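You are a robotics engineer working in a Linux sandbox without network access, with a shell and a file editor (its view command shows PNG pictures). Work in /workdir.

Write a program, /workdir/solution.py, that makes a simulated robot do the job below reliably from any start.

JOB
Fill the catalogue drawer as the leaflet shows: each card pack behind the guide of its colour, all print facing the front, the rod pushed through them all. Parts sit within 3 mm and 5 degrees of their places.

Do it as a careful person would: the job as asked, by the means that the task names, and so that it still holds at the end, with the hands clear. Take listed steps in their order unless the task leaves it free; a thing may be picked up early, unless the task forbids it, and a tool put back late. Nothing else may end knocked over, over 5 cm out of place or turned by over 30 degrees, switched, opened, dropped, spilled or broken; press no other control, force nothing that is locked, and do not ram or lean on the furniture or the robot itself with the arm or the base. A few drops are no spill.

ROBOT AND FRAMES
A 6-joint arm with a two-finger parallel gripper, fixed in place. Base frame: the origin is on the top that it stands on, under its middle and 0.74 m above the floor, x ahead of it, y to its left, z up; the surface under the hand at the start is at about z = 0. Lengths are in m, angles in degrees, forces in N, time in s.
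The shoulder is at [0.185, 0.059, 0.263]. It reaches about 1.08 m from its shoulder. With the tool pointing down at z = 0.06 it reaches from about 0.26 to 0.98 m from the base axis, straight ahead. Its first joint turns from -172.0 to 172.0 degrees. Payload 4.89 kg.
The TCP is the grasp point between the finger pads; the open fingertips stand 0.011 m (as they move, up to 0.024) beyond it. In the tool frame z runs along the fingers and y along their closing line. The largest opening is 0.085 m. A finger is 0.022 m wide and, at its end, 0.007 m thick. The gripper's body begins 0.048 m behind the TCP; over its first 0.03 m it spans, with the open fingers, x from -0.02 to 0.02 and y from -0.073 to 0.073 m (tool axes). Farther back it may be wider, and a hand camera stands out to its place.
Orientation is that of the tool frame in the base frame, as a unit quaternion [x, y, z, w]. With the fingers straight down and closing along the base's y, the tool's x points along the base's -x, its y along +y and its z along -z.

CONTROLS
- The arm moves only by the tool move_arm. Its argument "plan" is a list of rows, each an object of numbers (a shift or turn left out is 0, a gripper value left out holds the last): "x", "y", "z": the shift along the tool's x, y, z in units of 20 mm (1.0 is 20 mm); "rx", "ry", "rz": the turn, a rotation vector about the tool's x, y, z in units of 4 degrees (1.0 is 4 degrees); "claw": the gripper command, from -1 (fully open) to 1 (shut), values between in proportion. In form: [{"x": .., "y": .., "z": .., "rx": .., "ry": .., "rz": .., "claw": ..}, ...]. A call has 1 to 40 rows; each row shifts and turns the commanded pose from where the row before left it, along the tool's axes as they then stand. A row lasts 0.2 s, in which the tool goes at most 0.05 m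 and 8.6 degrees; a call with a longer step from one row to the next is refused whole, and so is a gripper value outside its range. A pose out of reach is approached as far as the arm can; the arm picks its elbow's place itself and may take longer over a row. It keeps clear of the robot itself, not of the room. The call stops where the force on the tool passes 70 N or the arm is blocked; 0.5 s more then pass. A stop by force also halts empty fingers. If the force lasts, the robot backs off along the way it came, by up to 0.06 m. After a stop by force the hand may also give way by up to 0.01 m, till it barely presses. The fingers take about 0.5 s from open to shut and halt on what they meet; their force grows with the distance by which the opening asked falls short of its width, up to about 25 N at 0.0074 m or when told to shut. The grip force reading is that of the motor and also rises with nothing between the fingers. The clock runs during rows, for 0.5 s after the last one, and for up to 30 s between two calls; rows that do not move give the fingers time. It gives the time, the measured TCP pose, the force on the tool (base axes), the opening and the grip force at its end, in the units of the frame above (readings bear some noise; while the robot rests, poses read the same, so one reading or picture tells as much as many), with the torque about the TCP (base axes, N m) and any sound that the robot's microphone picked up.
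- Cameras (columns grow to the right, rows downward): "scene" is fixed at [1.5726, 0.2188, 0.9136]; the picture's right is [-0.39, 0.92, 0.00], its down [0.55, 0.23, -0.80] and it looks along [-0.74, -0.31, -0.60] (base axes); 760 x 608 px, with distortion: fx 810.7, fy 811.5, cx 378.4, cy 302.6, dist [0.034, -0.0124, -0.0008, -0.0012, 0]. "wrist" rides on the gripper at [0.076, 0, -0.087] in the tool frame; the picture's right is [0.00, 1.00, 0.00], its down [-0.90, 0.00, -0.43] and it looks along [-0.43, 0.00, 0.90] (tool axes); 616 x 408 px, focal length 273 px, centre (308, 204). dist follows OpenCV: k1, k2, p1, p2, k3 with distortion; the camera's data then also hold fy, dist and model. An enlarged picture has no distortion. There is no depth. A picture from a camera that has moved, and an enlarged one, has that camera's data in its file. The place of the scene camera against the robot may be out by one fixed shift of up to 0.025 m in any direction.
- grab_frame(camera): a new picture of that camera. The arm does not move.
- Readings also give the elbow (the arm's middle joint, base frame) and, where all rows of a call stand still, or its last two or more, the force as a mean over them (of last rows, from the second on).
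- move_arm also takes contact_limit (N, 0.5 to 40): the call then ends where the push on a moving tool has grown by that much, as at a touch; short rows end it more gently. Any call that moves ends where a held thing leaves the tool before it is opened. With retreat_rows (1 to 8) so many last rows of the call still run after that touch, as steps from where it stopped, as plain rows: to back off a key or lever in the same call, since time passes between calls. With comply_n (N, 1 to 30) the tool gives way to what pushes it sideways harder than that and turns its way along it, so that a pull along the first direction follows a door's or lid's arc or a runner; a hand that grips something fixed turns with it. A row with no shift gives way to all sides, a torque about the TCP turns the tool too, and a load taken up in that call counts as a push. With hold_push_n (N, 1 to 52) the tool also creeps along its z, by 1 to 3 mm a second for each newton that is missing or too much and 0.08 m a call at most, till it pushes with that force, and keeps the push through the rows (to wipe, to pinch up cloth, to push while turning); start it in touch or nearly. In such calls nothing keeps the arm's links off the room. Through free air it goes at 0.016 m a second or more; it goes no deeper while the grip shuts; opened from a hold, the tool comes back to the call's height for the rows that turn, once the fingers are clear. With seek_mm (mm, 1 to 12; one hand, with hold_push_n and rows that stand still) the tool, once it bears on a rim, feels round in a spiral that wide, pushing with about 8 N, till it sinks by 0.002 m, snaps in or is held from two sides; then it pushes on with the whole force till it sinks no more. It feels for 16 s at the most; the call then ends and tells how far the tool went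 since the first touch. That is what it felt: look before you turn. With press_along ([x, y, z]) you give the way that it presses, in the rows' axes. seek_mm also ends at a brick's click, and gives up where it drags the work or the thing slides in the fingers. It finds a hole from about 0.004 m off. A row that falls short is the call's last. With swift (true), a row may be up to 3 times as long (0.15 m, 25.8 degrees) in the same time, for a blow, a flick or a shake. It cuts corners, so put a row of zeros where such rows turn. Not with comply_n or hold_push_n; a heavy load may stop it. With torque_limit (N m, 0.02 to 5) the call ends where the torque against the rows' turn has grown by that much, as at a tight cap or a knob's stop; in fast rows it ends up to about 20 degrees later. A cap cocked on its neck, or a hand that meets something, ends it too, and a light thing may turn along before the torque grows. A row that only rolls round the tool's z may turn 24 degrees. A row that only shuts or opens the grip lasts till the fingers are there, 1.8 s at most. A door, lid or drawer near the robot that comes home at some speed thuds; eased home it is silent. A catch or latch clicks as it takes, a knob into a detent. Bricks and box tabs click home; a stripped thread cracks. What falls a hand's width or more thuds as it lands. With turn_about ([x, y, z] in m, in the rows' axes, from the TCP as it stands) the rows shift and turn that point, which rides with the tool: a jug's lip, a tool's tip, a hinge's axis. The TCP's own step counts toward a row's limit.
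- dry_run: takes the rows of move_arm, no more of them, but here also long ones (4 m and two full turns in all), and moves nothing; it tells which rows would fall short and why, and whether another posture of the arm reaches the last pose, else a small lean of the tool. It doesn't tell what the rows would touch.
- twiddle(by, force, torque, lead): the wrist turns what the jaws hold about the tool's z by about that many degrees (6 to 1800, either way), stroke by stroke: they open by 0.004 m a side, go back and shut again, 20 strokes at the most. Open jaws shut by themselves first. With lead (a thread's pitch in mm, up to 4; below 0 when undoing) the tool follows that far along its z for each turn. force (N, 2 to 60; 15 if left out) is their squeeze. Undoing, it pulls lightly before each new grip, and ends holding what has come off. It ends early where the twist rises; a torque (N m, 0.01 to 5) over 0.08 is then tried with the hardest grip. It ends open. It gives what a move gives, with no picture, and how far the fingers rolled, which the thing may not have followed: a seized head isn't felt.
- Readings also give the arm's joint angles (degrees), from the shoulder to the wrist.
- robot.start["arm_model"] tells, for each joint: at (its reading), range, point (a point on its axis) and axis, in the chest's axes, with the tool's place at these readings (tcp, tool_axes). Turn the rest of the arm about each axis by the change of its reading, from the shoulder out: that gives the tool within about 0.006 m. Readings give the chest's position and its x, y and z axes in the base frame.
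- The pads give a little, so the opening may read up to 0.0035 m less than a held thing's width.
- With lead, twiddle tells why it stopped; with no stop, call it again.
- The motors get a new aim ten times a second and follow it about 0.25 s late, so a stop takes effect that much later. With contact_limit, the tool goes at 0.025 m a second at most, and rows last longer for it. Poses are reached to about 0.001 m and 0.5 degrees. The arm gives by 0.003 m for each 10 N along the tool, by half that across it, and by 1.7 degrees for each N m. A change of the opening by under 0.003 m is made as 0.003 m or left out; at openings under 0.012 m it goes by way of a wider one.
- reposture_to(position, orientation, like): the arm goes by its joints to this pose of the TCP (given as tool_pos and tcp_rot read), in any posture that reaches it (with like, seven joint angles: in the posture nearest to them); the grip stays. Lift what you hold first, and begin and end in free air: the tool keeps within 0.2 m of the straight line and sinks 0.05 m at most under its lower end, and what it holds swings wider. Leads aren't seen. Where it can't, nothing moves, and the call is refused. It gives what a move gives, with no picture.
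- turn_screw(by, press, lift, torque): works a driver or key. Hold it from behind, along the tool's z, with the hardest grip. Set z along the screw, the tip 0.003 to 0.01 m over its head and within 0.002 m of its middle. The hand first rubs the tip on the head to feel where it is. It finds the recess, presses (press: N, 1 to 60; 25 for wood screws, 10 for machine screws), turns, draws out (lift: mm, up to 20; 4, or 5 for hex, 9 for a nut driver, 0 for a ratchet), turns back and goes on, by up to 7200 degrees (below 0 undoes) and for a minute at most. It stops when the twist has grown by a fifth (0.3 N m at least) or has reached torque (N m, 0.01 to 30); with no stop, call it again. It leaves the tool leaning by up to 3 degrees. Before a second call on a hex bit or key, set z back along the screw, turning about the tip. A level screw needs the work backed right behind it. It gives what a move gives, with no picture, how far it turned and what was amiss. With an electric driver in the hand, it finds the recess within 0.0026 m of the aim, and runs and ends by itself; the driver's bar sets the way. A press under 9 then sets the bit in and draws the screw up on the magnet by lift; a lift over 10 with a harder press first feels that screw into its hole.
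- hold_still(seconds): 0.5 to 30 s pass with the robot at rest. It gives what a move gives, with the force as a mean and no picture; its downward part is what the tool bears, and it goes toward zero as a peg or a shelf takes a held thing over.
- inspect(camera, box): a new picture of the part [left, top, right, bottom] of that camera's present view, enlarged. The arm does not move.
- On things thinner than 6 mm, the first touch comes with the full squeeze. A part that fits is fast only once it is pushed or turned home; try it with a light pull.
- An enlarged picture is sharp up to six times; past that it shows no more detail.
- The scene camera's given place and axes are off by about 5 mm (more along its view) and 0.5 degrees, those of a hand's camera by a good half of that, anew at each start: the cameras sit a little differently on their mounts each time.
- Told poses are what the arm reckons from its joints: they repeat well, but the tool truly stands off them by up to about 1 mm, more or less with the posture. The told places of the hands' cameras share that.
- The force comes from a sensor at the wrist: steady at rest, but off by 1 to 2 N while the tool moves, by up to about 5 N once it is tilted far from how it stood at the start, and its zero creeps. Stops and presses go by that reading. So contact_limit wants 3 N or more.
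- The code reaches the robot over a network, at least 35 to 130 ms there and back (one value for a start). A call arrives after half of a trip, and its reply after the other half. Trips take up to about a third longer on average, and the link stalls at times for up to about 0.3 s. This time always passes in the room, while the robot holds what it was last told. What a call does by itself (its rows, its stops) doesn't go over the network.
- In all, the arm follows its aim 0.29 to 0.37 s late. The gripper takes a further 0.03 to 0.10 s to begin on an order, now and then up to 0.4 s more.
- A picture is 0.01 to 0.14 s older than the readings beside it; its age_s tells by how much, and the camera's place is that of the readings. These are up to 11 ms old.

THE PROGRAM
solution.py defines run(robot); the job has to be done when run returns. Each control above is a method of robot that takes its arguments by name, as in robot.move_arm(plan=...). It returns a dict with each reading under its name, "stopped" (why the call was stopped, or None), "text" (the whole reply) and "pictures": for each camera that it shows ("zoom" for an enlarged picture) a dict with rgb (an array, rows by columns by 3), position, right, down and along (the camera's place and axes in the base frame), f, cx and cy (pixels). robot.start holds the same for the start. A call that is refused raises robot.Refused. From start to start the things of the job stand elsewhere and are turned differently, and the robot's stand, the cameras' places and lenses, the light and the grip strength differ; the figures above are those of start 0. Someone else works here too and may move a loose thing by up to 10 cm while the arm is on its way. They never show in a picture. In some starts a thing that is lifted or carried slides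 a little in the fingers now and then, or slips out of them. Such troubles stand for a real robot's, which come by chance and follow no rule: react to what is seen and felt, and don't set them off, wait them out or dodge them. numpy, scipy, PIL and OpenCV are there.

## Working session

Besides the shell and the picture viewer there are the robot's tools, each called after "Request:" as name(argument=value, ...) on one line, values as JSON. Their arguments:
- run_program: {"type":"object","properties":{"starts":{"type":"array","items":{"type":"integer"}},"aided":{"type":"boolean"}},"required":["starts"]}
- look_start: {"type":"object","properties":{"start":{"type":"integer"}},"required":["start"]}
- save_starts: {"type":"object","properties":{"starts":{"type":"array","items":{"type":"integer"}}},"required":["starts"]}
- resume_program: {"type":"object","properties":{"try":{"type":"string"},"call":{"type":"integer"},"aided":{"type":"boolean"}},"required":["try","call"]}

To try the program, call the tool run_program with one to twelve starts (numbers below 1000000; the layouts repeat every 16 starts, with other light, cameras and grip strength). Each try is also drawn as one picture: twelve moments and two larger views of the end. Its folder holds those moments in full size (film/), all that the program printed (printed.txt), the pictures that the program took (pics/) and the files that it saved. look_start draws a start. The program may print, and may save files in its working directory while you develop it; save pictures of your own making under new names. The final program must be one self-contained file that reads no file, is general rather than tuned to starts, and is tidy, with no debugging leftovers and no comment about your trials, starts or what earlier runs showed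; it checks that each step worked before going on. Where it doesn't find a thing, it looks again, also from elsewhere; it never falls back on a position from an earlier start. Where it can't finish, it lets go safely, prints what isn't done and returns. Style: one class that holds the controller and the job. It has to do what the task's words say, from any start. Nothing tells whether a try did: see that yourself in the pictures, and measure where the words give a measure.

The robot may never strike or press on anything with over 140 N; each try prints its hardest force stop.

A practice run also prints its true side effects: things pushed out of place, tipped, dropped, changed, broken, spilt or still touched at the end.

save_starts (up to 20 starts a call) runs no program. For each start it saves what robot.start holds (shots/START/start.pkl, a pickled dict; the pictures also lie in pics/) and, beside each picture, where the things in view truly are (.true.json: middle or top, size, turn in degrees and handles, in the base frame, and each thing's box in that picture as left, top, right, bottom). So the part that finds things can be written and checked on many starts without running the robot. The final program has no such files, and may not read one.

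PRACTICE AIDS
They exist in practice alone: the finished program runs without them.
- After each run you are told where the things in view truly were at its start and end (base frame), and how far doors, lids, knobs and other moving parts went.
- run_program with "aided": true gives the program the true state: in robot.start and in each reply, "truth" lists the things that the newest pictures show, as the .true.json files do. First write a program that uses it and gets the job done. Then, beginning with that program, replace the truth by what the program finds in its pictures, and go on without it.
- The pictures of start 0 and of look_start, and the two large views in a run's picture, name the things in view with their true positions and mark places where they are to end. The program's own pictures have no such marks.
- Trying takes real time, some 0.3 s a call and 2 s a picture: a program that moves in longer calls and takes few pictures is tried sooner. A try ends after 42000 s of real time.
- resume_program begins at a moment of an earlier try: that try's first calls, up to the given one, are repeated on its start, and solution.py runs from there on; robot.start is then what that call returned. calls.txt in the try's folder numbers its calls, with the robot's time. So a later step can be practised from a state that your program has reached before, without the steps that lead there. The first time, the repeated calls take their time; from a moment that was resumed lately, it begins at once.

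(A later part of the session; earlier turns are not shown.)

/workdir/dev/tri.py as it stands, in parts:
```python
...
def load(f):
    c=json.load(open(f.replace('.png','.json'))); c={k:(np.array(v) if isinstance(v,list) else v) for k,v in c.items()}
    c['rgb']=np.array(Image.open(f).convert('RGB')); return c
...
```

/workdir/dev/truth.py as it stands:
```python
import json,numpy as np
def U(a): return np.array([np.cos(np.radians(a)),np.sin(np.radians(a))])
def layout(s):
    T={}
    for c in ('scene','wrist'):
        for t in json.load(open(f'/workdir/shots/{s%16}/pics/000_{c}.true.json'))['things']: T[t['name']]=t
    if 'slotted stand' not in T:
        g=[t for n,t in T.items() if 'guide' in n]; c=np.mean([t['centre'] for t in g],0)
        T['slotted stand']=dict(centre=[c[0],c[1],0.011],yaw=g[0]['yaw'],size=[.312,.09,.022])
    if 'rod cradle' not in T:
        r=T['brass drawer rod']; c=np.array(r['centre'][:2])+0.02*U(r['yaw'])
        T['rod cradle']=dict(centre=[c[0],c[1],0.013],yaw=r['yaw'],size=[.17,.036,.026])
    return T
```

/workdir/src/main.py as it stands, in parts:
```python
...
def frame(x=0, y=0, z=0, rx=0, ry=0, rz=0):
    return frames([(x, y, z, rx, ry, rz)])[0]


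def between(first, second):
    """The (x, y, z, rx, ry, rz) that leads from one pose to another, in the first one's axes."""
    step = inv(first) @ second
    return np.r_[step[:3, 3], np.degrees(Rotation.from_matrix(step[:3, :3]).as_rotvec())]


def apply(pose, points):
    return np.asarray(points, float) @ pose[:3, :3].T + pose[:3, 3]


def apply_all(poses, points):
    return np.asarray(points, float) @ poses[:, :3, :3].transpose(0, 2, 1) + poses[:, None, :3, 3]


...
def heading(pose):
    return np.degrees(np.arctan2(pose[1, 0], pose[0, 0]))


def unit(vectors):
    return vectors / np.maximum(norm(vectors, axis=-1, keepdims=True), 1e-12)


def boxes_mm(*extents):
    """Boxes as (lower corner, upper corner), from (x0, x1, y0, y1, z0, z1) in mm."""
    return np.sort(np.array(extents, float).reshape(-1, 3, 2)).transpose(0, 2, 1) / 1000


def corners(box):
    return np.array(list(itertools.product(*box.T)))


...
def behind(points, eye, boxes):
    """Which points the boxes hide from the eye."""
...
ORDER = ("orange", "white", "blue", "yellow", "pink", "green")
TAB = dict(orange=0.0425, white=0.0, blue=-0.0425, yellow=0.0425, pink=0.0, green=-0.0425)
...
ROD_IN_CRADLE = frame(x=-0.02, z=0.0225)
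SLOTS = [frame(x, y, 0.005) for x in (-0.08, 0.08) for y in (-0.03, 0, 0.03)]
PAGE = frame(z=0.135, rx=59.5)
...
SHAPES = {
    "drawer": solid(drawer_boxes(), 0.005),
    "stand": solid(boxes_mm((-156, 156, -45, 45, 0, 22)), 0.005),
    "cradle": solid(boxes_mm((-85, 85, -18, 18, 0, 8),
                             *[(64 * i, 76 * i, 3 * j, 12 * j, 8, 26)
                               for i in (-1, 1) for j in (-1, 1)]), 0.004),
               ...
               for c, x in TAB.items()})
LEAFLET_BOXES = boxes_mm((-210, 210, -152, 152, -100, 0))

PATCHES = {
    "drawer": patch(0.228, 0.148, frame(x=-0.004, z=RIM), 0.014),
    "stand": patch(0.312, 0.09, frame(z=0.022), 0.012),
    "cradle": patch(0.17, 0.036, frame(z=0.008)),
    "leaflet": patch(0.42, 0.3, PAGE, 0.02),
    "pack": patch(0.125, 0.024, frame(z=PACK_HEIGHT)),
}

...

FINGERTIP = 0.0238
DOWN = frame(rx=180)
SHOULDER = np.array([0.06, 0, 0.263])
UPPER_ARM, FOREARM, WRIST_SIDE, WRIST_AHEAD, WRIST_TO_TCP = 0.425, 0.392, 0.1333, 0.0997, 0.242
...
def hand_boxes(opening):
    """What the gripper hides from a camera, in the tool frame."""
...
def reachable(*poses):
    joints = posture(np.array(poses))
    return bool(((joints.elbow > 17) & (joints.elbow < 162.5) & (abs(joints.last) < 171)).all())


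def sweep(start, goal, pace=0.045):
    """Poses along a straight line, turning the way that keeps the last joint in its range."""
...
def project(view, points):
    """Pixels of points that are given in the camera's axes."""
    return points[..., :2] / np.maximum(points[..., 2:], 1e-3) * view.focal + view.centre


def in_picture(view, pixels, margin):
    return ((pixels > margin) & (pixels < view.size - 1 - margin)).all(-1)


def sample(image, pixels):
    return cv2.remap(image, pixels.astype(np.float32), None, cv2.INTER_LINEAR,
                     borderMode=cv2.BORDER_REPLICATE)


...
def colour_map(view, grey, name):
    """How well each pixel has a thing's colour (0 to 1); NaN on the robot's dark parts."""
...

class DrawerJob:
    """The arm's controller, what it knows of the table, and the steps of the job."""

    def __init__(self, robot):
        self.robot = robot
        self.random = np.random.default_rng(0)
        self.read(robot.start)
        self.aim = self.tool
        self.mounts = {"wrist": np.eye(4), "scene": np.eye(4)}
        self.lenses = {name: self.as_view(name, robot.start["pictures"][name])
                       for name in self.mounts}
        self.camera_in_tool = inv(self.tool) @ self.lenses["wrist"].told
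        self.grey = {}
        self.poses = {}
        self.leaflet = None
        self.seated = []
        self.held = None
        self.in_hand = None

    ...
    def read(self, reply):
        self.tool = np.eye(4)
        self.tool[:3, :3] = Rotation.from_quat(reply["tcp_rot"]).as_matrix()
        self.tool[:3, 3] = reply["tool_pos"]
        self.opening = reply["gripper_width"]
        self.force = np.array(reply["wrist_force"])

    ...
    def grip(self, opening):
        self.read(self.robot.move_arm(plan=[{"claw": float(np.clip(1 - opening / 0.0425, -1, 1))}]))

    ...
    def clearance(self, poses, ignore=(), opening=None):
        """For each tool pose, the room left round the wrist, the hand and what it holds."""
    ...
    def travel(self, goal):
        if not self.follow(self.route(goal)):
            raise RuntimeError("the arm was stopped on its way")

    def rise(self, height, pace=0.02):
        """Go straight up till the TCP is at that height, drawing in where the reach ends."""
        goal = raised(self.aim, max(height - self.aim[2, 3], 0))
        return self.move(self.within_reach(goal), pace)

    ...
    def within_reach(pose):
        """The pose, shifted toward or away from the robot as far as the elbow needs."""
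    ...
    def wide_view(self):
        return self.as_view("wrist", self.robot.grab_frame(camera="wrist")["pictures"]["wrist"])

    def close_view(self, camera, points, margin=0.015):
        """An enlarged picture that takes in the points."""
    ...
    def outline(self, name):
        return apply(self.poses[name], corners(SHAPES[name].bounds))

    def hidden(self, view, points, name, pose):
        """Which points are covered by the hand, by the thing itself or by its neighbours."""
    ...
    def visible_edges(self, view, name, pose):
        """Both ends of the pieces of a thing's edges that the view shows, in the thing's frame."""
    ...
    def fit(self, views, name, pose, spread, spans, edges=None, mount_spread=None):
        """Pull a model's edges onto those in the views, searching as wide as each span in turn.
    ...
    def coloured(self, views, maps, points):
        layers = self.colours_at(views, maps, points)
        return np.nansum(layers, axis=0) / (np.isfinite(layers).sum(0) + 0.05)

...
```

```bash
cd /workdir && df -h . | tail -1 && cp src/main.py src/a.py && python3 - <<'E'
s=open('src/a.py').read()
s=s.replace('''LEAFLET_BOXES = boxes_mm((-210, 210, -152, 152, -100, 0))
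''','''LEAFLET_BOXES = boxes_mm((-210, 210, -152, 152, -100, 0))
PACKS, GUIDES = [f"{c} pack" for c in ORDER], [f"{c} guide" for c in ORDER]
ABOUT = frame(rz=180)

# How far a pose may be off, as (x, y, z, rx, ry, rz) in the thing's own axes.
ON_TABLE = np.array([0.004, 0.004, 0.0003, 0.1, 0.1, 2.5])
IN_SLOT = np.array([0.002, 0.0015, 0.0005, 1, 0.3, 0.7])
IN_FINGERS = np.array([0.003, 0.0005, 0.003, 0.5, 3, 0.5])
''')
s=s.replace('''class DrawerJob:''','''class DrawerJob:''')
open('src/a.py','w').write(s)
E
cat > src/b.py <<'E'

    def ink(self, view, name, pose):
        """How dark the print is on the side of a pack or guide that faces -y; NaN if unseen."""
        if name in PACKS:
            across, heights = np.arange(-0.04, 0.04, 5e-4), np.arange(0.03, 0.068, 5e-4)
        else:
            across = TAB[name.split()[0]] + np.arange(-0.016, 0.016, 3e-4)
            heights = np.arange(0.081, 0.092, 3e-4)
        depth = SHAPES[name].bounds[0, 1]
        points = apply(pose, [(x, depth, z) for z in heights for x in across])
        pixels = project(view, apply(inv(self.eye(view)), points))
        shown = in_picture(view, pixels, 1) & ~self.hidden(view, points, name, pose)
        if shown.mean() < 0.7 or unit(points[0] - self.eye(view)[:3, 3]) @ pose[:3, 1] < 0.22:
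            return np.nan
        face = sample(view.rgb.max(2), pixels.reshape(len(heights), -1, 2))
        paper = cv2.morphologyEx(face, cv2.MORPH_CLOSE, np.ones((1, 13)))
        return np.percentile((1 - face / paper).ravel()[shown], 95)

    # ------------------------------------------------------------------------------- finding

    def look_at(self, points, offset, turns=range(0, 360, 15)):
        """Picture the points with the wrist camera, from about that offset to their middle."""
        eye, lens = points.mean(0) + offset, self.lenses["wrist"]
        probes = np.r_[points, (points + points.mean(0)) / 2]
        options = []
        for turn, lift in itertools.product(turns, (0, 0.06, 0.15)):
            pose = self.within_reach(frame(*eye, rz=turn) @ frame(z=lift) @ DOWN
                                     @ frame(*-self.camera_in_tool[:3, 3]))
            if reachable(pose) and self.clearance(pose[None])[0] > 0.02:
                camera = pose @ self.camera_in_tool
                shown = in_picture(lens, project(lens, apply(inv(camera), probes)), 10)
                shown &= ~behind(apply(inv(pose), probes), self.camera_in_tool[:3, 3],
                                 hand_boxes(self.opening))
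                options.append((4 * norm(camera[:3, 3] - eye) - shown.mean()
                                + 0.004 * len(sweep(self.aim, pose)), pose))
        if not options:
            raise RuntimeError("there is no place to look from")
        self.travel(min(options, key=lambda option: option[0])[1])
        return self.close_view("wrist", points, 0.025)

    def survey(self):
        """Wide views of the whole work area, taken from slightly other places each time."""
        self.rise(SURVEY_HEIGHT, 0.045)
        self.grip(0.085)
        views = []
        for x, y, turn in ((-0.27, -0.1, 200), (0.22, -0.1, 260), (0.22, 0.14, 100), (-0.2, 0.1, 110)):
            place = self.middle + [x, y] + self.random.uniform(-0.02, 0.02, 2)
            self.travel(self.within_reach(frame(*place, SURVEY_HEIGHT, rz=turn) @ DOWN))
            views.append(self.wide_view())
        return views

    def learn_grey(self, views):
        """Take the table's colour as the camera's grey."""
        table = np.c_[self.middle + self.random.uniform(-1, 1, (3000, 2)) * [0.4, 0.2], np.zeros(3000)]
        colours = []
        for view in views:
            pixels = project(view, apply(inv(self.eye(view)), table))
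            colours.extend(sample(view.rgb, pixels[in_picture(view, pixels, 0)][None])[0])
        colours = np.array(colours)
        lit = colours[colours.sum(1) > 0.6 * np.median(colours.sum(1))]
        self.grey[views[0].camera] = np.median(lit, axis=0)

    def spot(self, views, names):
        """Place things roughly by their colours in wide views; forget those that don't show."""
        for name in names:
            others = [(self.poses[key], SHAPES[key].bounds[None] * [1, 1, 4])
                      for key in ("drawer", "stand") if key in self.poses and key != name]
            if self.leaflet is not None and name != "leaflet":
                others.append((self.leaflet @ PAGE, LEAFLET_BOXES))
            pose, score = self.search(views, name, PATCHES[name.split()[-1]], self.middle,
                                      (0.6, 0.45), others)
            if name == "leaflet":
                self.leaflet = pose if score > 0.3 else self.leaflet
            elif score > 0.4:
                self.poses[name] = pose
            else:
                self.poses.pop(name, None)

    def calibrate(self, views, spread, play):
        """Find how a camera sits on its mount, by the drawer; tell how well the edges agree."""
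        camera, guess, results = views[0].camera, self.poses["drawer"], []
        self.mounts[camera] = np.eye(4)
        edges = [self.visible_edges(view, "drawer", guess) for view in views]
        free = [play / 2] * 3 + [0.4] * 3
        for x, y in itertools.product(np.linspace(-play, play, 2 + int(play / 0.004)), repeat=2):
            self.mounts[camera] = frame(x, y)
            spans = (0.007, 0.005, 0.004, 0.003, 0.002, 0.002, 0.001, 0.001)
            results.append((*self.fit(views, "drawer", guess, spread, spans, edges, free),
                            self.mounts[camera]))
        pose, _, self.mounts[camera] = max(results, key=lambda result: result[1])
        self.poses["drawer"], match = self.fit(views, "drawer", pose, spread, [0.001] * 5, None, free)
        return match

    def get_bearings(self):
        """Find the things on the table and calibrate both cameras."""
        views = self.survey()
        self.learn_grey(views)
        self.spot(views, ["leaflet", "drawer", "stand", "cradle", *PACKS])
        if "drawer" not in self.poses:
            raise RuntimeError("the drawer isn't to be seen")
        guess = self.poses["drawer"]
        views = [self.look_at(self.outline("drawer"), apply(frame(rz=turn), (0.09, 0, 0.26)),
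                              range(turn - 20, turn + 21, 10)) for turn in (90, 170, 250)]
        self.poses["drawer"] = max((self.measure(views[1:2], "drawer", pose, ON_TABLE + 0.002, 25)
                                    for pose in (guess, guess @ ABOUT)), key=lambda fit: fit[1])[0]
        if self.calibrate(views, ON_TABLE, 0.005) < GOOD_MATCH:
            raise RuntimeError("the wrist camera doesn't show the drawer clearly")
        view = self.close_view("scene", self.outline("drawer"), 0.05)
        if self.calibrate([view], np.zeros(6), 0.04) < GOOD_MATCH:
            raise RuntimeError("the scene camera doesn't show the drawer clearly")

    def look_from_sides(self, name):
        """Views of a thing from above both of its long sides."""
        pose = self.poses[name]
        sides = sorted((-1, 1), key=lambda side: side * pose[:3, 1] @ (pose - self.aim)[:3, 3])
        return [self.look_at(self.outline(name), 0.11 * side * pose[:3, 1] + [0, 0, 0.23])
                for side in sides]

    def facing(self, views, name, pose):
        """The pose or its half turn, whichever has the print toward -y."""
        front, back = (np.fmax.reduce([self.ink(view, name, side) for view in views])
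                       for side in (pose, pose @ ABOUT))
        if np.isnan(front) and np.isnan(back):
            raise RuntimeError(f"neither face of the {name} is to be seen")
        return pose if np.nan_to_num(front, nan=FAINT) > np.nan_to_num(back, nan=FAINT) else pose @ ABOUT

    def locate_pack(self, name):
        views = self.look_from_sides(name)
        pose, match = self.measure(views, name, self.poses[name], ON_TABLE)
        if match < GOOD_MATCH:
            raise RuntimeError(f"the {name} isn't where it was")
        self.poses[name] = self.facing(views, name, pose)

    def locate_guides(self):
        views = self.look_from_sides("stand")
        stand, match = self.measure(views, "stand", self.poses["stand"], ON_TABLE, 25)
        self.poses["stand"] = stand
        band = [(x, 0, z) for x in np.linspace(-0.06, 0.06, 13) for z in (0.06, 0.066, 0.072)]
        points = apply_all(stand @ np.array(SLOTS), band)
        scores = np.array([self.coloured(views, [colour_map(view, self.grey["wrist"], name)
                                                 for view in views], points).mean(1)
                           for name in GUIDES])
        for row, slot in zip(*linear_sum_assignment(-scores)):
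            self.poses[GUIDES[row]] = stand @ SLOTS[slot]
        for name in GUIDES:
            guess = self.poses[name]
            pose, match = max((self.measure(views, name, pose, IN_SLOT, 4)
                               for pose in (guess, guess @ ABOUT)), key=lambda fit: fit[1])
            self.poses[name] = self.facing(views, name, pose)
        return scores

    def locate_rod(self):
        self.poses.pop("rod", None)
        cradle = self.poses["cradle"]
        points = apply(cradle, corners(boxes_mm((-150, 150, -20, 20, 0, 30))[0]))
        views = [self.look_at(points, 0.07 * side * cradle[:3, 1] + [0, 0, 0.24]) for side in (-1, 1)]
        cradle, match = self.measure(views, "cradle", cradle, ON_TABLE * [2, 1, 1, 1, 1, 1], 25)
        self.poses["cradle"] = cradle
        self.poses["rod"], match = max((self.measure(views, "rod", pose @ ROD_IN_CRADLE, IN_SLOT * [1, 1, 1, 0, 1, 1])
                                        for pose in (cradle, cradle @ ABOUT)), key=lambda fit: fit[1])
E
python3 - <<'E'
s=open('/workdir/src/a.py').read()
s=s.replace('''FINGERTIP = 0.0238
''','''FINGERTIP = 0.0238
SURVEY_HEIGHT = 0.33
''')
s=s.replace('''IN_FINGERS = np.array([0.003, 0.0005, 0.003, 0.5, 3, 0.5])
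''','''IN_FINGERS = np.array([0.003, 0.0005, 0.003, 0.5, 3, 0.5])
GOOD_MATCH = 0.35
FAINT = 0.13
''')
s=s.replace('''        self.grey = {}
''','''        scene = self.lenses["scene"].told
        self.middle = scene[:2, 3] + scene[:2, 2] * (0.05 - scene[2, 3]) / scene[2, 2]
        self.grey = {}
''')
open('/workdir/src/a.py','w').write(s)
E
cat > dev/debug.py <<'E'


# ======================= development only =======================
import time as _time, pickle as _pickle, traceback as _tb
np.set_printoptions(suppress=True, linewidth=220, precision=2)
_LOG = open('log.txt', 'w')
def P(*a): print(*a, file=_LOG, flush=True)
_NAMES = {"catalogue drawer": "drawer", "brass drawer rod": "rod", "rod cradle": "cradle", "slotted stand": "stand", "leaflet": "leaflet"}
for _c in ORDER: _NAMES[_c + " card pack"] = _c + " pack"; _NAMES[_c + " guide board"] = _c + " guide"
def MM(v): return np.round(np.asarray(v) * [1e3, 1e3, 1e3, 1, 1, 1], 2)
class Spy:
    def __init__(s, r): s.r = r; s.start = r.start; s.Refused = r.Refused; s.T = {}; s.n = 0; s.clock = 0; s.take(r.start)
    def take(s, d):
        for t in d.get('truth', None) or []:
            if t['name'] in _NAMES: s.T[_NAMES[t['name']]] = t
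        s.clock = d.get('clock', s.clock)
    def __getattr__(s, k):
        def f(**kw):
            s.n += 1
            d = getattr(s.r, k)(**kw); s.take(d); s.last = d
            if k == 'move_arm':
                extra = {a: b for a, b in d.items() if 'sound' in a or 'heard' in a}
                P(f"  #{s.n} t={s.clock:.0f} move {len(kw['plan'])} {({a: b for a, b in kw.items() if a != 'plan'} or '')} p={np.round(np.array(d['tool_pos'])*1e3,1)} w={d['gripper_width']*1e3:.1f} F={d['wrist_force']} M={d['moment']}", d['stopped'] or '', extra or '')
            return d
        return f
class Dev(DrawerJob):
    def __init__(s, robot):
        s.states = []
        super().__init__(Spy(robot))
    def err(s, name, pose):
        t = s.robot.T.get(name)
        if t is None: return ''
        c = apply(pose, SHAPES[name].bounds.mean(0) * [0, 0, 1]) if name != 'leaflet' else pose[:3, 3] + [0, 0, .133]
        return f"ERR {np.round((c - t['centre']) * 1e3, 1)} yaw {(heading(pose) - t['yaw'] + 180) % 360 - 180:.1f} tilt {t.get('tilt')}"
    def state(s):
        return dict(mounts=dict(s.mounts), poses=dict(s.poses), leaflet=s.leaflet, grey=dict(s.grey), seated=list(s.seated), held=s.held, in_hand=s.in_hand, tool=s.tool, opening=s.opening, middle=s.middle, aim=s.aim)
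    def as_view(s, camera, picture):
        v = super().as_view(camera, picture); v.n = s.robot.n
        if hasattr(s, 'in_hand'):
            s.states.append(dict(s.state(), n=v.n, camera=camera, T=dict(s.robot.T)))
            _pickle.dump(s.states, open('states.pkl', 'wb'))
        return v
    def measure(s, views, name, guess, *a, **k):
        t = _time.process_time(); pose, match = super().measure(views, name, guess, *a, **k)
        P(f"measure {name} pics {[v.n for v in views]} match {match:.2f} moved {MM(between(guess, pose))} {s.err(name, pose)} cpu {_time.process_time() - t:.1f}")
        return pose, match
    def search(s, views, name, *a, **k):
        t = _time.process_time(); pose, score = super().search(views, name, *a, **k)
        P(f"search {name} score {score:.2f} at {pose[:3, 3] * 1e3} {s.err(name, pose)} cpu {_time.process_time() - t:.1f}")
        return pose, score
    def calibrate(s, views, *a):
        t = _time.process_time(); m = super().calibrate(views, *a)
        P(f"calibrate {views[0].camera} pics {[v.n for v in views]} match {m:.2f} mount {MM(between(np.eye(4), s.mounts[views[0].camera]))} {s.err('drawer', s.poses['drawer'])} cpu {_time.process_time() - t:.1f}")
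        return m
    def facing(s, views, name, pose):
        inks = [[round(float(s.ink(v, name, p)), 2) for v in views] for p in (pose, pose @ ABOUT)]
        P('ink', name, inks)
        pose = super().facing(views, name, pose); P('facing', name, s.err(name, pose)); return pose
def _trace(k):
    def f(s, *a, **kw):
        P(f"> {k} {[x for x in a if isinstance(x, (str, float, int))]} (after call {s.robot.n})")
        try: r = getattr(DrawerJob, k)(s, *a, **kw)
        except Exception as e: P(f"! {k}: {e!r}"); raise
        if isinstance(r, (bool, np.bool_, float)): P(f"< {k} {r}")
        return r
    setattr(Dev, k, f)
for _k in "survey get_bearings locate locate_pack locate_guides locate_rod pick file_part lower_pack lower_guide release let_go in_place clear_way thread_rod nudge set_aside stand_up turn_drawer".split():
    if hasattr(DrawerJob, _k): _trace(_k)
def run(robot):
    job = Dev(robot)
    try: experiment(job)
    except Exception: P(_tb.format_exc()); print(_tb.format_exc()[-300:])
    print('clock', job.robot.clock, 'calls', job.robot.n, 'pics', len(job.states))
def experiment(job): job.run()
E
cat > dev/mk.sh <<'E'
#!/bin/sh
# mk.sh [experiment file]: dev build of solution.py
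cd /workdir; cat src/[a-z].py > src/main.py; cat src/main.py dev/debug.py $1 > solution.py; python3 -m py_compile solution.py
E
chmod +x dev/mk.sh
cat > dev/x1.py <<'E'
def experiment(job):
    job.get_bearings()
    P(job.locate_guides())
    job.locate_rod()
    for n in ("blue pack","white pack"): job.locate_pack(n)
E
dev/mk.sh dev/x1.py
```

```text
/dev/vda        252G  1.5G   80G   2% /
```

Request:
run_program(starts=[0,9], aided=true)

```text
start 0: the program ran to its end; ended at 66 s after 33 calls; force stops 0; side effects: none; picture: runs/007_start0/film.png
truly, at the start (base frame, m): catalogue drawer middle [0.495, -0.215, 0.044], turned 180.0 degrees; green card pack middle [0.719, -0.214, 0.038], turned -180.0 degrees; green guide board middle [0.118, -0.299, 0.053], turned -178.0 degrees; pink card pack middle [0.86, -0.043, 0.038], turned 143.0 degrees; pink guide board middle [0.277, -0.263, 0.053], turned -178.0 degrees; yellow card pack middle [0.746, -0.355, 0.038], turned 166.0 degrees; yellow guide board middle [0.279, -0.323, 0.053], turned -178.0 degrees; blue card pack middle [0.921, -0.413, 0.038], turned 158.0 degrees; blue guide board middle [0.117, -0.269, 0.053], turned -178.0 degrees; white card pack middle [0.573, -0.096, 0.038], turned -11.0 degrees; white guide board middle [0.119, -0.329, 0.053], turned -178.0 degrees; orange card pack middle [0.922, -0.194, 0.038], turned 146.0 degrees; orange guide board middle [0.278, -0.293, 0.053], turned -178.0 degrees; brass drawer rod middle [0.352, -0.052, 0.022], turned 167.0 degrees; leaflet middle [0.546, -0.515, 0.133], turned -178.0 degrees; slotted stand middle [0.198, -0.296, 0.011], turned -178.0 degrees
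truly, at the end (base frame, m): catalogue drawer middle [0.495, -0.215, 0.044], turned 180.0 degrees; green card pack middle [0.719, -0.214, 0.038], turned -180.0 degrees; green guide board middle [0.118, -0.299, 0.053], turned -178.0 degrees; pink card pack middle [0.86, -0.043, 0.038], turned 143.0 degrees; pink guide board middle [0.277, -0.263, 0.053], turned -178.0 degrees; yellow card pack middle [0.746, -0.355, 0.038], turned 166.0 degrees; yellow guide board middle [0.279, -0.323, 0.053], turned -178.0 degrees; blue card pack middle [0.921, -0.413, 0.038], turned 158.0 degrees; blue guide board middle [0.117, -0.269, 0.053], turned -178.0 degrees; white card pack middle [0.573, -0.096, 0.038], turned -11.0 degrees; white guide board middle [0.119, -0.329, 0.053], turned -178.0 degrees; orange card pack middle [0.922, -0.194, 0.038], turned 146.0 degrees; orange guide board middle [0.278, -0.293, 0.053], turned -178.0 degrees; brass drawer rod middle [0.352, -0.052, 0.022], turned 167.0 degrees; rod cradle middle [0.332, -0.047, 0.013], turned 167.0 degrees
clock 65.5 calls 33 pics 16

start 9: the program ran to its end; ended at 66 s after 33 calls; force stops 0; side effects: none; picture: runs/007_start9/film.png
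truly, at the start (base frame, m): catalogue drawer middle [0.504, -0.377, 0.044], turned -171.0 degrees; green card pack middle [0.721, -0.361, 0.038], turned 172.0 degrees; green guide board middle [0.071, -0.43, 0.053], turned -179.0 degrees; pink card pack middle [0.795, -0.24, 0.038], turned 80.0 degrees; pink guide board middle [0.23, -0.397, 0.053], turned -179.0 degrees; yellow card pack middle [0.736, -0.444, 0.038], turned -176.0 degrees; yellow guide board middle [0.232, -0.457, 0.053], turned -179.0 degrees; blue card pack middle [0.886, -0.491, 0.038], turned -145.0 degrees; blue guide board middle [0.071, -0.4, 0.053], turned -179.0 degrees; white card pack middle [0.656, -0.156, 0.038], turned 66.0 degrees; white guide board middle [0.072, -0.46, 0.053], turned -179.0 degrees; orange card pack middle [0.902, -0.301, 0.038], turned -175.0 degrees; orange guide board middle [0.231, -0.427, 0.053], turned -179.0 degrees; brass drawer rod middle [0.318, -0.146, 0.022], turned -168.0 degrees; leaflet middle [0.55, -0.618, 0.133], turned 179.0 degrees; rod cradle middle [0.299, -0.15, 0.013], turned -168.0 degrees
truly, at the end (base frame, m): catalogue drawer middle [0.504, -0.377, 0.044], turned -171.0 degrees; green card pack middle [0.721, -0.361, 0.038], turned 172.0 degrees; pink card pack middle [0.795, -0.24, 0.038], turned 80.0 degrees; pink guide board middle [0.23, -0.397, 0.053], turned -179.0 degrees; yellow card pack middle [0.736, -0.444, 0.038], turned -176.0 degrees; yellow guide board middle [0.232, -0.457, 0.053], turned -179.0 degrees; blue card pack middle [0.886, -0.491, 0.038], turned -145.0 degrees; white card pack middle [0.656, -0.156, 0.038], turned 66.0 degrees; orange card pack middle [0.902, -0.301, 0.038], turned -175.0 degrees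; orange guide board middle [0.231, -0.427, 0.053], turned -179.0 degrees; brass drawer rod middle [0.318, -0.146, 0.022], turned -168.0 degrees; rod cradle middle [0.299, -0.15, 0.013], turned -168.0 degrees; leaflet middle [0.55, -0.618, 0.133], turned 179.0 degrees
clock 65.9 calls 33 pics 16
```

```bash
cd /workdir; grep -v '^  #' runs/007_start0/log.txt | grep -v '^>' | cut -c1-170; echo;  grep -v '^  #' runs/007_start9/log.txt | grep -v '^>' | grep -v 'measure.*guide' | cut -c1-170
```

```text
search leaflet score 0.45 at [ 529.91 -508.22    0.  ] ERR [-16.1   6.8   0. ] yaw -167.4 tilt 0 cpu 0.2
search drawer score 0.98 at [ 480.11 -215.88    0.  ] ERR [-14.9  -0.9   0. ] yaw -3.0 tilt 0 cpu 0.2
search stand score 0.93 at [ 190.2  -289.37    0.  ] ERR [-7.8  6.6  0. ] yaw 178.3 tilt 0 cpu 0.2
search cradle score 0.95 at [333.27 -48.9    0.  ] ERR [ 1.3 -1.9 -0. ] yaw -178.9 tilt 0 cpu 0.4
search orange pack score 0.80 at [ 921.69 -190.46    0.  ] ERR [-0.3  3.5 -0.5] yaw -5.6 tilt 0 cpu 0.1
search white pack score 0.95 at [566.83 -92.88   0.  ] ERR [-6.2  3.1 -0.5] yaw -177.3 tilt 0 cpu 0.7
search blue pack score 0.98 at [ 918.07 -410.56    0.  ] ERR [-2.9  2.4 -0.5] yaw -179.1 tilt 0 cpu 0.7
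search yellow pack score 0.90 at [ 743.41 -354.31    0.  ] ERR [-2.6  0.7 -0.5] yaw 179.7 tilt 0 cpu 0.2
search pink pack score 0.98 at [858.67 -44.2    0.  ] ERR [-1.3 -1.2 -0.5] yaw -179.8 tilt 0 cpu 0.2
search green pack score 0.98 at [ 713.69 -213.23    0.  ] ERR [-5.3  0.8 -0.5] yaw -179.5 tilt 0 cpu 0.2
measure drawer pics [14] match 0.57 moved [ 3.47 -0.07  0.39 -0.08  0.06  3.11] ERR [-18.4  -0.7   0.4] yaw 0.1 tilt 0 cpu 0.2
measure drawer pics [14] match 0.64 moved [ 0.2   0.18  0.41 -0.06 -0.    3.08] ERR [-14.7  -0.7   0.4] yaw -179.9 tilt 0 cpu 0.2
calibrate wrist pics [12, 14, 16] match 0.47 mount [-3.72  3.82  1.31 -0.18 -0.06 -0.08] ERR [-14.8  -0.9   0.4] yaw -179.8 tilt 0 cpu 0.3
calibrate scene pics [17] match 0.57 mount [-14.66 -18.83  28.87  -0.01   0.47  -0.37] ERR [-14.8  -0.9   0.4] yaw -179.8 tilt 0 cpu 1.9
measure stand pics [19, 21] match 0.42 moved [-1.52 -2.48 -0.38  0.02  0.17  1.9 ] ERR [-9.3  4.1 -0.4] yaw -179.8 tilt 0 cpu 0.2
measure orange guide pics [19, 21] match 0.39 moved [-3.36 -0.5   0.29  0.62 -0.19 -0.72] ERR [-12.7   3.1  -0.3] yaw 179.5 tilt 0 cpu 0.0
measure orange guide pics [19, 21] match 0.40 moved [-0.62 -0.18 -1.07 -0.23  0.05 -0.22] ERR [-8.6  4.3 -1.7] yaw 0.0 tilt 0 cpu 0.0
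ink orange guide [[0.02, nan], [nan, nan]]
facing orange guide ERR [-8.6  4.3 -1.7] yaw -180.0 tilt 0
measure white guide pics [19, 21] match 0.40 moved [ 2.74 -0.88 -0.72  0.02 -0.29 -0.65] ERR [-6.4  3.3 -0.9] yaw 179.6 tilt 0 cpu 0.0
measure white guide pics [19, 21] match 0.34 moved [ 0.88 -1.26 -0.83  0.49  0.35 -0.16] ERR [-10.2   5.7  -1. ] yaw 0.1 tilt 0 cpu 0.0
ink white guide [[nan, 0.04], [0.02, nan]]
facing white guide ERR [-6.4  3.3 -0.9] yaw 179.6 tilt 0
measure blue guide pics [19, 21] match 0.29 moved [ 1.66  0.39 -1.13  0.43 -0.08 -0.23] ERR [-7.7  4.1 -1.3] yaw 180.0 tilt 0 cpu 0.0
measure blue guide pics [19, 21] match 0.40 moved [-1.51  2.17 -1.47 -0.59 -0.13  0.49] ERR [-7.5  1.4 -1.6] yaw 0.7 tilt 0 cpu 0.0
ink blue guide [[0.01, nan], [nan, nan]]
facing blue guide ERR [-7.5  1.4 -1.6] yaw -179.3 tilt 0
measure yellow guide pics [19, 21] match 0.43 moved [ 0.85  5.18  0.05 -0.57  0.05 -0.16] ERR [-8.4 10.  -0.6] yaw -179.9 tilt 0 cpu 0.0
measure yellow guide pics [19, 21] match 0.44 moved [-5.04 -1.88 -0.58  0.49  0.83  0.7 ] ERR [-4.8  6.7 -1.2] yaw 0.9 tilt 0 cpu 0.0
ink yellow guide [[0.03, nan], [nan, nan]]
facing yellow guide ERR [-4.8  6.7 -1.2] yaw -179.1 tilt 0
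measure pink guide pics [19, 21] match 0.37 moved [ 3.06 -4.52  1.29  0.48 -0.28 -0.19] ERR [-6.4 -0.6  0.7] yaw -180.0 tilt 0 cpu 0.0
measure pink guide pics [19, 21] match 0.33 moved [-2.81  1.   -1.45 -0.89  0.18  0.6 ] ERR [-6.7  2.6 -2.1] yaw 0.8 tilt 0 cpu 0.0
ink pink guide [[nan, 0.01], [0.06, nan]]
facing pink guide ERR [-6.4 -0.6  0.7] yaw 0.0 tilt 0
measure green guide pics [19, 21] match 0.30 moved [-1.53 -1.16 -1.34 -0.44 -0.4  -0.48] ERR [-10.9   3.2  -1.5] yaw 179.7 tilt 0 cpu 0.0
measure green guide pics [19, 21] match 0.37 moved [ 0.57  0.47 -1.21 -0.17 -0.07  0.56] ERR [-9.6  3.4 -1.4] yaw 0.8 tilt 0 cpu 0.0
ink green guide [[0.03, nan], [nan, nan]]
facing green guide ERR [-9.6  3.4 -1.4] yaw -179.2 tilt 0
[[0.   0.   0.   0.08 0.76 0.  ]
 [0.37 0.01 0.   0.03 0.   0.  ]
 [0.   0.13 0.86 0.   0.   0.  ]
 [0.   0.   0.   0.67 0.   0.  ]
 [0.   0.   0.   0.   0.14 0.88]
 [0.1  0.67 0.   0.   0.   0.  ]]
measure cradle pics [23, 25] match 0.62 moved [ 4.63  1.88  0.5  -0.03 -0.03 -0.38] ERR [ 6.2 -1.   0.5] yaw -179.3 tilt 0 cpu 0.2
measure rod pics [23, 25] match 0.45 moved [-1.34 -1.6  -0.08  0.   -0.16  0.17] ERR [-35.    7.    0.9] yaw -179.1 tilt 15 cpu 0.1
measure rod pics [23, 25] match 0.58 moved [ 2.81  1.03  1.4   0.   -0.2   0.18] ERR [ 2.8 -0.6  2.4] yaw 0.9 tilt 15 cpu 0.1
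measure blue pack pics [27, 29] match 0.59 moved [-0.73  2.99  1.25  0.1  -0.15 -0.82] ERR [-2.6  5.5  0.8] yaw -179.9 tilt 0 cpu 0.1
ink blue pack [[nan, 0.02], [0.48, nan]]
facing blue pack ERR [-2.6  5.5  0.8] yaw 0.1 tilt 0
measure white pack pics [31, 33] match 0.42 moved [ 1.94  1.58  1.    0.32  0.02 -2.29] ERR [-8.3  2.   0.5] yaw -179.6 tilt 0 cpu 0.1
ink white pack [[nan, 0.02], [0.45, nan]]
facing white pack ERR [-8.3  2.   0.5] yaw 0.4 tilt 0

search leaflet score 0.54 at [ 533.7 -603.9    0. ] ERR [-16.3  14.1   0. ] yaw -164.1 tilt 0 cpu 0.2
search drawer score 0.99 at [ 497.64 -375.13    0.  ] ERR [-6.4  1.9  0. ] yaw -3.8 tilt 0 cpu 0.2
search stand score 0.90 at [ 140.55 -430.41    0.  ] ERR [-10.4  -2.4   0. ] yaw 179.3 tilt 0 cpu 0.2
search cradle score 0.97 at [ 295.17 -149.27    0.  ] ERR [-3.8  0.7  0. ] yaw 1.1 tilt 0 cpu 0.4
search orange pack score 0.95 at [ 902.69 -298.79    0.  ] ERR [ 0.7  2.2 -0.5] yaw 179.7 tilt 0 cpu 0.1
search white pack score 0.98 at [ 656.77 -155.85    0.  ] ERR [ 0.8  0.2 -0.5] yaw 1.4 tilt 0 cpu 0.7
search blue pack score 0.94 at [ 883.34 -488.22    0.  ] ERR [-2.7  2.8 -0.5] yaw -179.0 tilt 0 cpu 0.7
search yellow pack score 0.97 at [ 735.05 -439.39    0.  ] ERR [-1.   4.6 -0.5] yaw -0.3 tilt 0 cpu 0.2
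search pink pack score 0.95 at [ 792.24 -233.87    0.  ] ERR [-2.8  6.1 -0.5] yaw 179.5 tilt 0 cpu 0.2
search green pack score 0.99 at [ 716.88 -355.63    0.  ] ERR [-4.1  5.4 -0.5] yaw 178.3 tilt 0 cpu 0.2
measure drawer pics [14] match 0.41 moved [-4.82 -4.86 -1.13  0.02 -0.03 -1.15] ERR [-2.   7.2 -1.1] yaw -4.9 tilt 0 cpu 0.2
measure drawer pics [14] match 0.41 moved [-3.35  2.94 -1.31 -0.05 -0.09  1.82] ERR [-10.    4.5  -1.3] yaw 178.0 tilt 0 cpu 0.2
calibrate wrist pics [12, 14, 16] match 0.38 mount [-6.2   0.59  0.85  0.16  0.15  0.19] ERR [-1.9  6.7 -1.1] yaw -4.6 tilt 0 cpu 0.3
calibrate scene pics [17] match 0.42 mount [12.69 16.16  2.39  0.22  0.25  0.83] ERR [-1.9  6.7 -1.1] yaw -4.6 tilt 0 cpu 1.9
measure stand pics [19, 21] match 0.62 moved [ 0.5  -0.41  0.15  0.02  0.08  0.73] ERR [-9.9 -2.8  0.1] yaw -179.9 tilt 0 cpu 0.2
ink orange guide [[0.42, nan], [nan, nan]]
facing orange guide ERR [-7.  -1.1  3.9] yaw 0.3 tilt 0
ink white guide [[0.57, nan], [nan, 0.04]]
facing white guide ERR [-12.1  -2.7   2. ] yaw 0.2 tilt 0
ink blue guide [[0.47, nan], [nan, nan]]
facing blue guide ERR [-9.4 -2.7  2.9] yaw 0.1 tilt 0
ink yellow guide [[0.56, nan], [nan, nan]]
facing yellow guide ERR [-6.5  0.3  1.2] yaw 0.0 tilt 0
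ink pink guide [[0.28, nan], [nan, 0.02]]
facing pink guide ERR [-8.  -2.7  0.6] yaw 0.3 tilt 0
ink green guide [[0.39, nan], [nan, nan]]
facing green guide ERR [-7.7 -3.1  2.4] yaw 0.0 tilt 0
[[0.   0.   0.   0.05 0.82 0.11]
 [0.34 0.02 0.01 0.   0.   0.02]
 [0.   0.   0.7  0.   0.   0.  ]
 [0.   0.   0.   0.79 0.   0.  ]
 [0.   0.   0.   0.   0.   0.66]
 [0.06 0.9  0.1  0.   0.   0.  ]]
measure cradle pics [23, 25] match 0.65 moved [-4.04  0.68  0.55  0.01  0.02 -0.99] ERR [0.3 1.  0.5] yaw 0.1 tilt 0 cpu 0.2
measure rod pics [23, 25] match 0.67 moved [-0.12  0.16 -1.16 -0.   -0.15  0.05] ERR [ 0.9  1.1 -0.1] yaw 0.2 tilt 15 cpu 0.1
measure rod pics [23, 25] match 0.47 moved [-0.94 -0.17 -0.9   0.    0.28 -0.01] ERR [-39.2  -7.6   0.1] yaw -179.9 tilt 15 cpu 0.1
measure blue pack pics [27, 29] match 0.61 moved [-1.02 -1.65  0.4  -0.36 -0.03 -0.35] ERR [-2.7  1.  -0.1] yaw -179.4 tilt 0 cpu 0.1
ink blue pack [[nan, nan], [0.29, nan]]
facing blue pack ERR [-2.7  1.  -0.1] yaw 0.6 tilt 0
measure white pack pics [31, 33] match 0.65 moved [-1.83  3.07  2.51  0.08  0.03 -0.98] ERR [-2.7 -0.4  2. ] yaw 0.4 tilt 0 cpu 0.1
ink white pack [[0.37, nan], [nan, 0.01]]
facing white pack ERR [-2.7 -0.4  2. ] yaw 0.4 tilt 0
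```

```bash
cd /workdir && cat > dev/off.py <<'E'
import sys,os,glob,json,pickle,numpy as np,cv2,importlib.util
os.system('cd /workdir; cat src/[a-z].py > src/main.py')
sys.path[:0]=['/workdir/src','/workdir/dev']
from main import *
import main
from PIL import Image
from truth import layout
np.set_printoptions(suppress=True,linewidth=220,precision=2)
NAMES = {"catalogue drawer": "drawer", "brass drawer rod": "rod", "rod cradle": "cradle", "slotted stand": "stand", "leaflet": "leaflet"}
for _c in ORDER: NAMES[_c + " card pack"] = _c + " pack"; NAMES[_c + " guide board"] = _c + " guide"
def MM(v): return np.round(np.asarray(v) * [1e3, 1e3, 1e3, 1, 1, 1], 2)
def tpose(name,t):
    p=frame(*t['centre'],rz=t['yaw'])
    if name=='leaflet' or name in('drawer','stand','cradle') or ('pack' in name and t['centre'][2]<0.04): p[2,3]=0; return p
    return p@frame(z=-SHAPES[name].bounds.mean(0)[2])
def true_poses(s): return {NAMES[n]:tpose(NAMES[n],t) for n,t in layout(s).items() if n in NAMES}
def pic(f):
    c=json.load(open(f[:-4]+'.json')); c['rgb']=np.array(Image.open(f).convert('RGB')); return c
class Run:
    def __init__(s,d):
        s.d=d=glob.glob(f'/workdir/runs/{d}')[0]; s.start=int(d.split('start')[-1].split('_')[0])
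        s.states={st['n']:st for st in pickle.load(open(d+'/states.pkl','rb'))}
        s.job=j=DrawerJob.__new__(DrawerJob); j.random=np.random.default_rng(0)
        s.at(min(s.states))
        j.lenses={c:j.as_view(c,pic(f'{d}/pics/000_{c}.png')) for c in('wrist','scene')}
        s.true=true_poses(s.start)
    def at(s,n):
        for k,v in s.states[n].items():
            if k not in('n','camera','T'): setattr(s.job,k,v.copy() if hasattr(v,'copy') else v)
        s.T=s.states[n]['T']; return s.job
    def file(s,n): return [f for f in glob.glob(f'{s.d}/pics/{n:03d}_*.png')][0]
    def view(s,n):
        j=s.job; keep=j.tool,j.opening; st=s.states[n]; j.tool,j.opening=st['tool'],st['opening']
        p=pic(s.file(n)); v=j.as_view(st['camera'],p); v.raw=p['rgb']; v.n=n; j.tool,j.opening=keep
        if st['camera']=='wrist': j.camera_in_tool=inv(st['tool'])@v.told
        return v
    def views(s,*ns): return [s.view(n) for n in ns]
def overlay(j,v,items=()):
    im=np.ascontiguousarray(v.raw.copy())
    for name,pose in items:
        a,b=j.visible_edges(v,name,pose)
        for p in project(v,apply(inv(j.eye(v))@pose,a)): cv2.circle(im,tuple(int(x) for x in np.round(p*16)),14,(0,255,255),-1,cv2.LINE_AA,4)
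    return im
def show(ims,cols=2,out='/tmp/o.png',scale=1):
    h=max(i.shape[0] for i in ims);w=max(i.shape[1] for i in ims);rows=-(-len(ims)//cols)
    W=np.zeros((h*rows,w*cols,3),np.uint8)
    for k,i in enumerate(ims): W[k//cols*h:k//cols*h+i.shape[0],k%cols*w:k%cols*w+i.shape[1]]=i
    if scale!=1: W=cv2.resize(W,None,fx=scale,fy=scale,interpolation=cv2.INTER_AREA)
    Image.fromarray(W).save(out)
E
cat > /tmp/t.py <<'E'
import sys; sys.path.insert(0,'/workdir/dev')
from off import *
r=Run('007_start9'); j=r.at(16); j.poses.update({k:v for k,v in r.true.items() if k!='leaflet'})
j.mounts['wrist']=frame(-.0018,-.00252,.00247)
ims=[overlay(j,v,[('drawer',r.true['drawer'])]) for v in r.views(12,14,16)]
ims+=[overlay(j,v,[(n,r.true[n]) for n in ['stand']+GUIDES]) for v in r.views(19,21)]
ims+=[overlay(j,v,[(n,r.true[n]) for n in ['cradle','rod']]) for v in r.views(23)]
show(ims)
E
python3 /tmp/t.py
```

```text
Traceback (most recent call last):
  File "/tmp/t.py", line 5, in <module>
    ims=[overlay(j,v,[('drawer',r.true['drawer'])]) for v in r.views(12,14,16)]
                                                             ~~~~~~~^^^^^^^^^^
  File "/workdir/dev/off.py", line 37, in views
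    def views(s,*ns): return [s.view(n) for n in ns]
                              ~~~~~~^^^
  File "/workdir/dev/off.py", line 34, in view
    p=pic(s.file(n)); v=j.as_view(st['camera'],p); v.raw=p['rgb']; v.n=n; j.tool,j.opening=keep
          ~~~~~~^^^
  File "/workdir/dev/off.py", line 31, in file
    def file(s,n): return [f for f in glob.glob(f'{s.d}/pics/{n:03d}_*.png')][0]
                          ~~~~~~~~~~~~~~~~~~~~~~~~~~~~~~~~~~~~~~~~~~~~~~~~~~~^^^
IndexError: list index out of range
```

View /tmp/o.png

```text
The path /tmp/o.png does not exist. Please provide a valid path.
```

```bash
cd /workdir && ls runs/007_start9/pics | grep png | tr '\n' ' '; cut -c1-100 runs/007_start9/calls.txt | head -18; ls runs/007_start9; grep '^  #' runs/007_start9/log.txt | head -3
```

```text
000_scene.png 000_wrist.png 004_wrist.png 007_wrist.png 010_wrist.png 012_wrist.png 015_zoom.png 017_zoom.png 020_zoom.png 021_zoom.png 024_zoom.png 026_zoom.png 029_zoom.png 031_zoom.png 034_zoom.png 036_zoom.png 039_zoom.png 041_zoom.png 1 1.2 s move_arm
2 2.1 s move_arm
3 3.9 s move_arm
4 3.9 s grab_frame
5 7.0 s move_arm
6 7.1 s grab_frame
7 12.2 s move_arm
8 12.3 s grab_frame
9 15.3 s move_arm
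10 15.3 s grab_frame
11 20.5 s move_arm
12 20.6 s inspect
13 24.4 s move_arm
14 24.4 s inspect
15 27.6 s move_arm
16 27.6 s inspect
17 28.4 s inspect
18 34.9 s move_arm
calls.txt
film
film.png
log.txt
pics
printed.txt
solution.py
states.pkl
  #1 t=1 move 2  p=[ 406.1 -378.9  330. ] w=85.1 F=[0.1, 0.1, -0.1] M=[-0.02, 0.01, -0.01]  
  #2 t=2 move 1  p=[ 406.1 -378.9  330.1] w=85.1 F=[0.0, 0.2, -0.8] M=[-0.02, 0.0, -0.01]  
  #3 t=4 move 5  p=[ 256.3 -421.2  329.7] w=85.1 F=[0.3, 0.1, 0.0] M=[-0.01, 0.05, 0.0]  
```

```bash
cd /workdir && python3 - <<'E'
s=open('dev/off.py').read()
s=s.replace("""    def file(s,n): return [f for f in glob.glob(f'{s.d}/pics/{n:03d}_*.png')][0]""","""    def file(s,n):
        fs=sorted(glob.glob(f'{s.d}/pics/*.png'),key=lambda f:int(os.path.basename(f).split('_')[0]))
        return fs[len(fs)-len(s.states)+sorted(s.states).index(n)]""")
open('dev/off.py','w').write(s)
E
python3 /tmp/t.py
```

```text
(no output)
```

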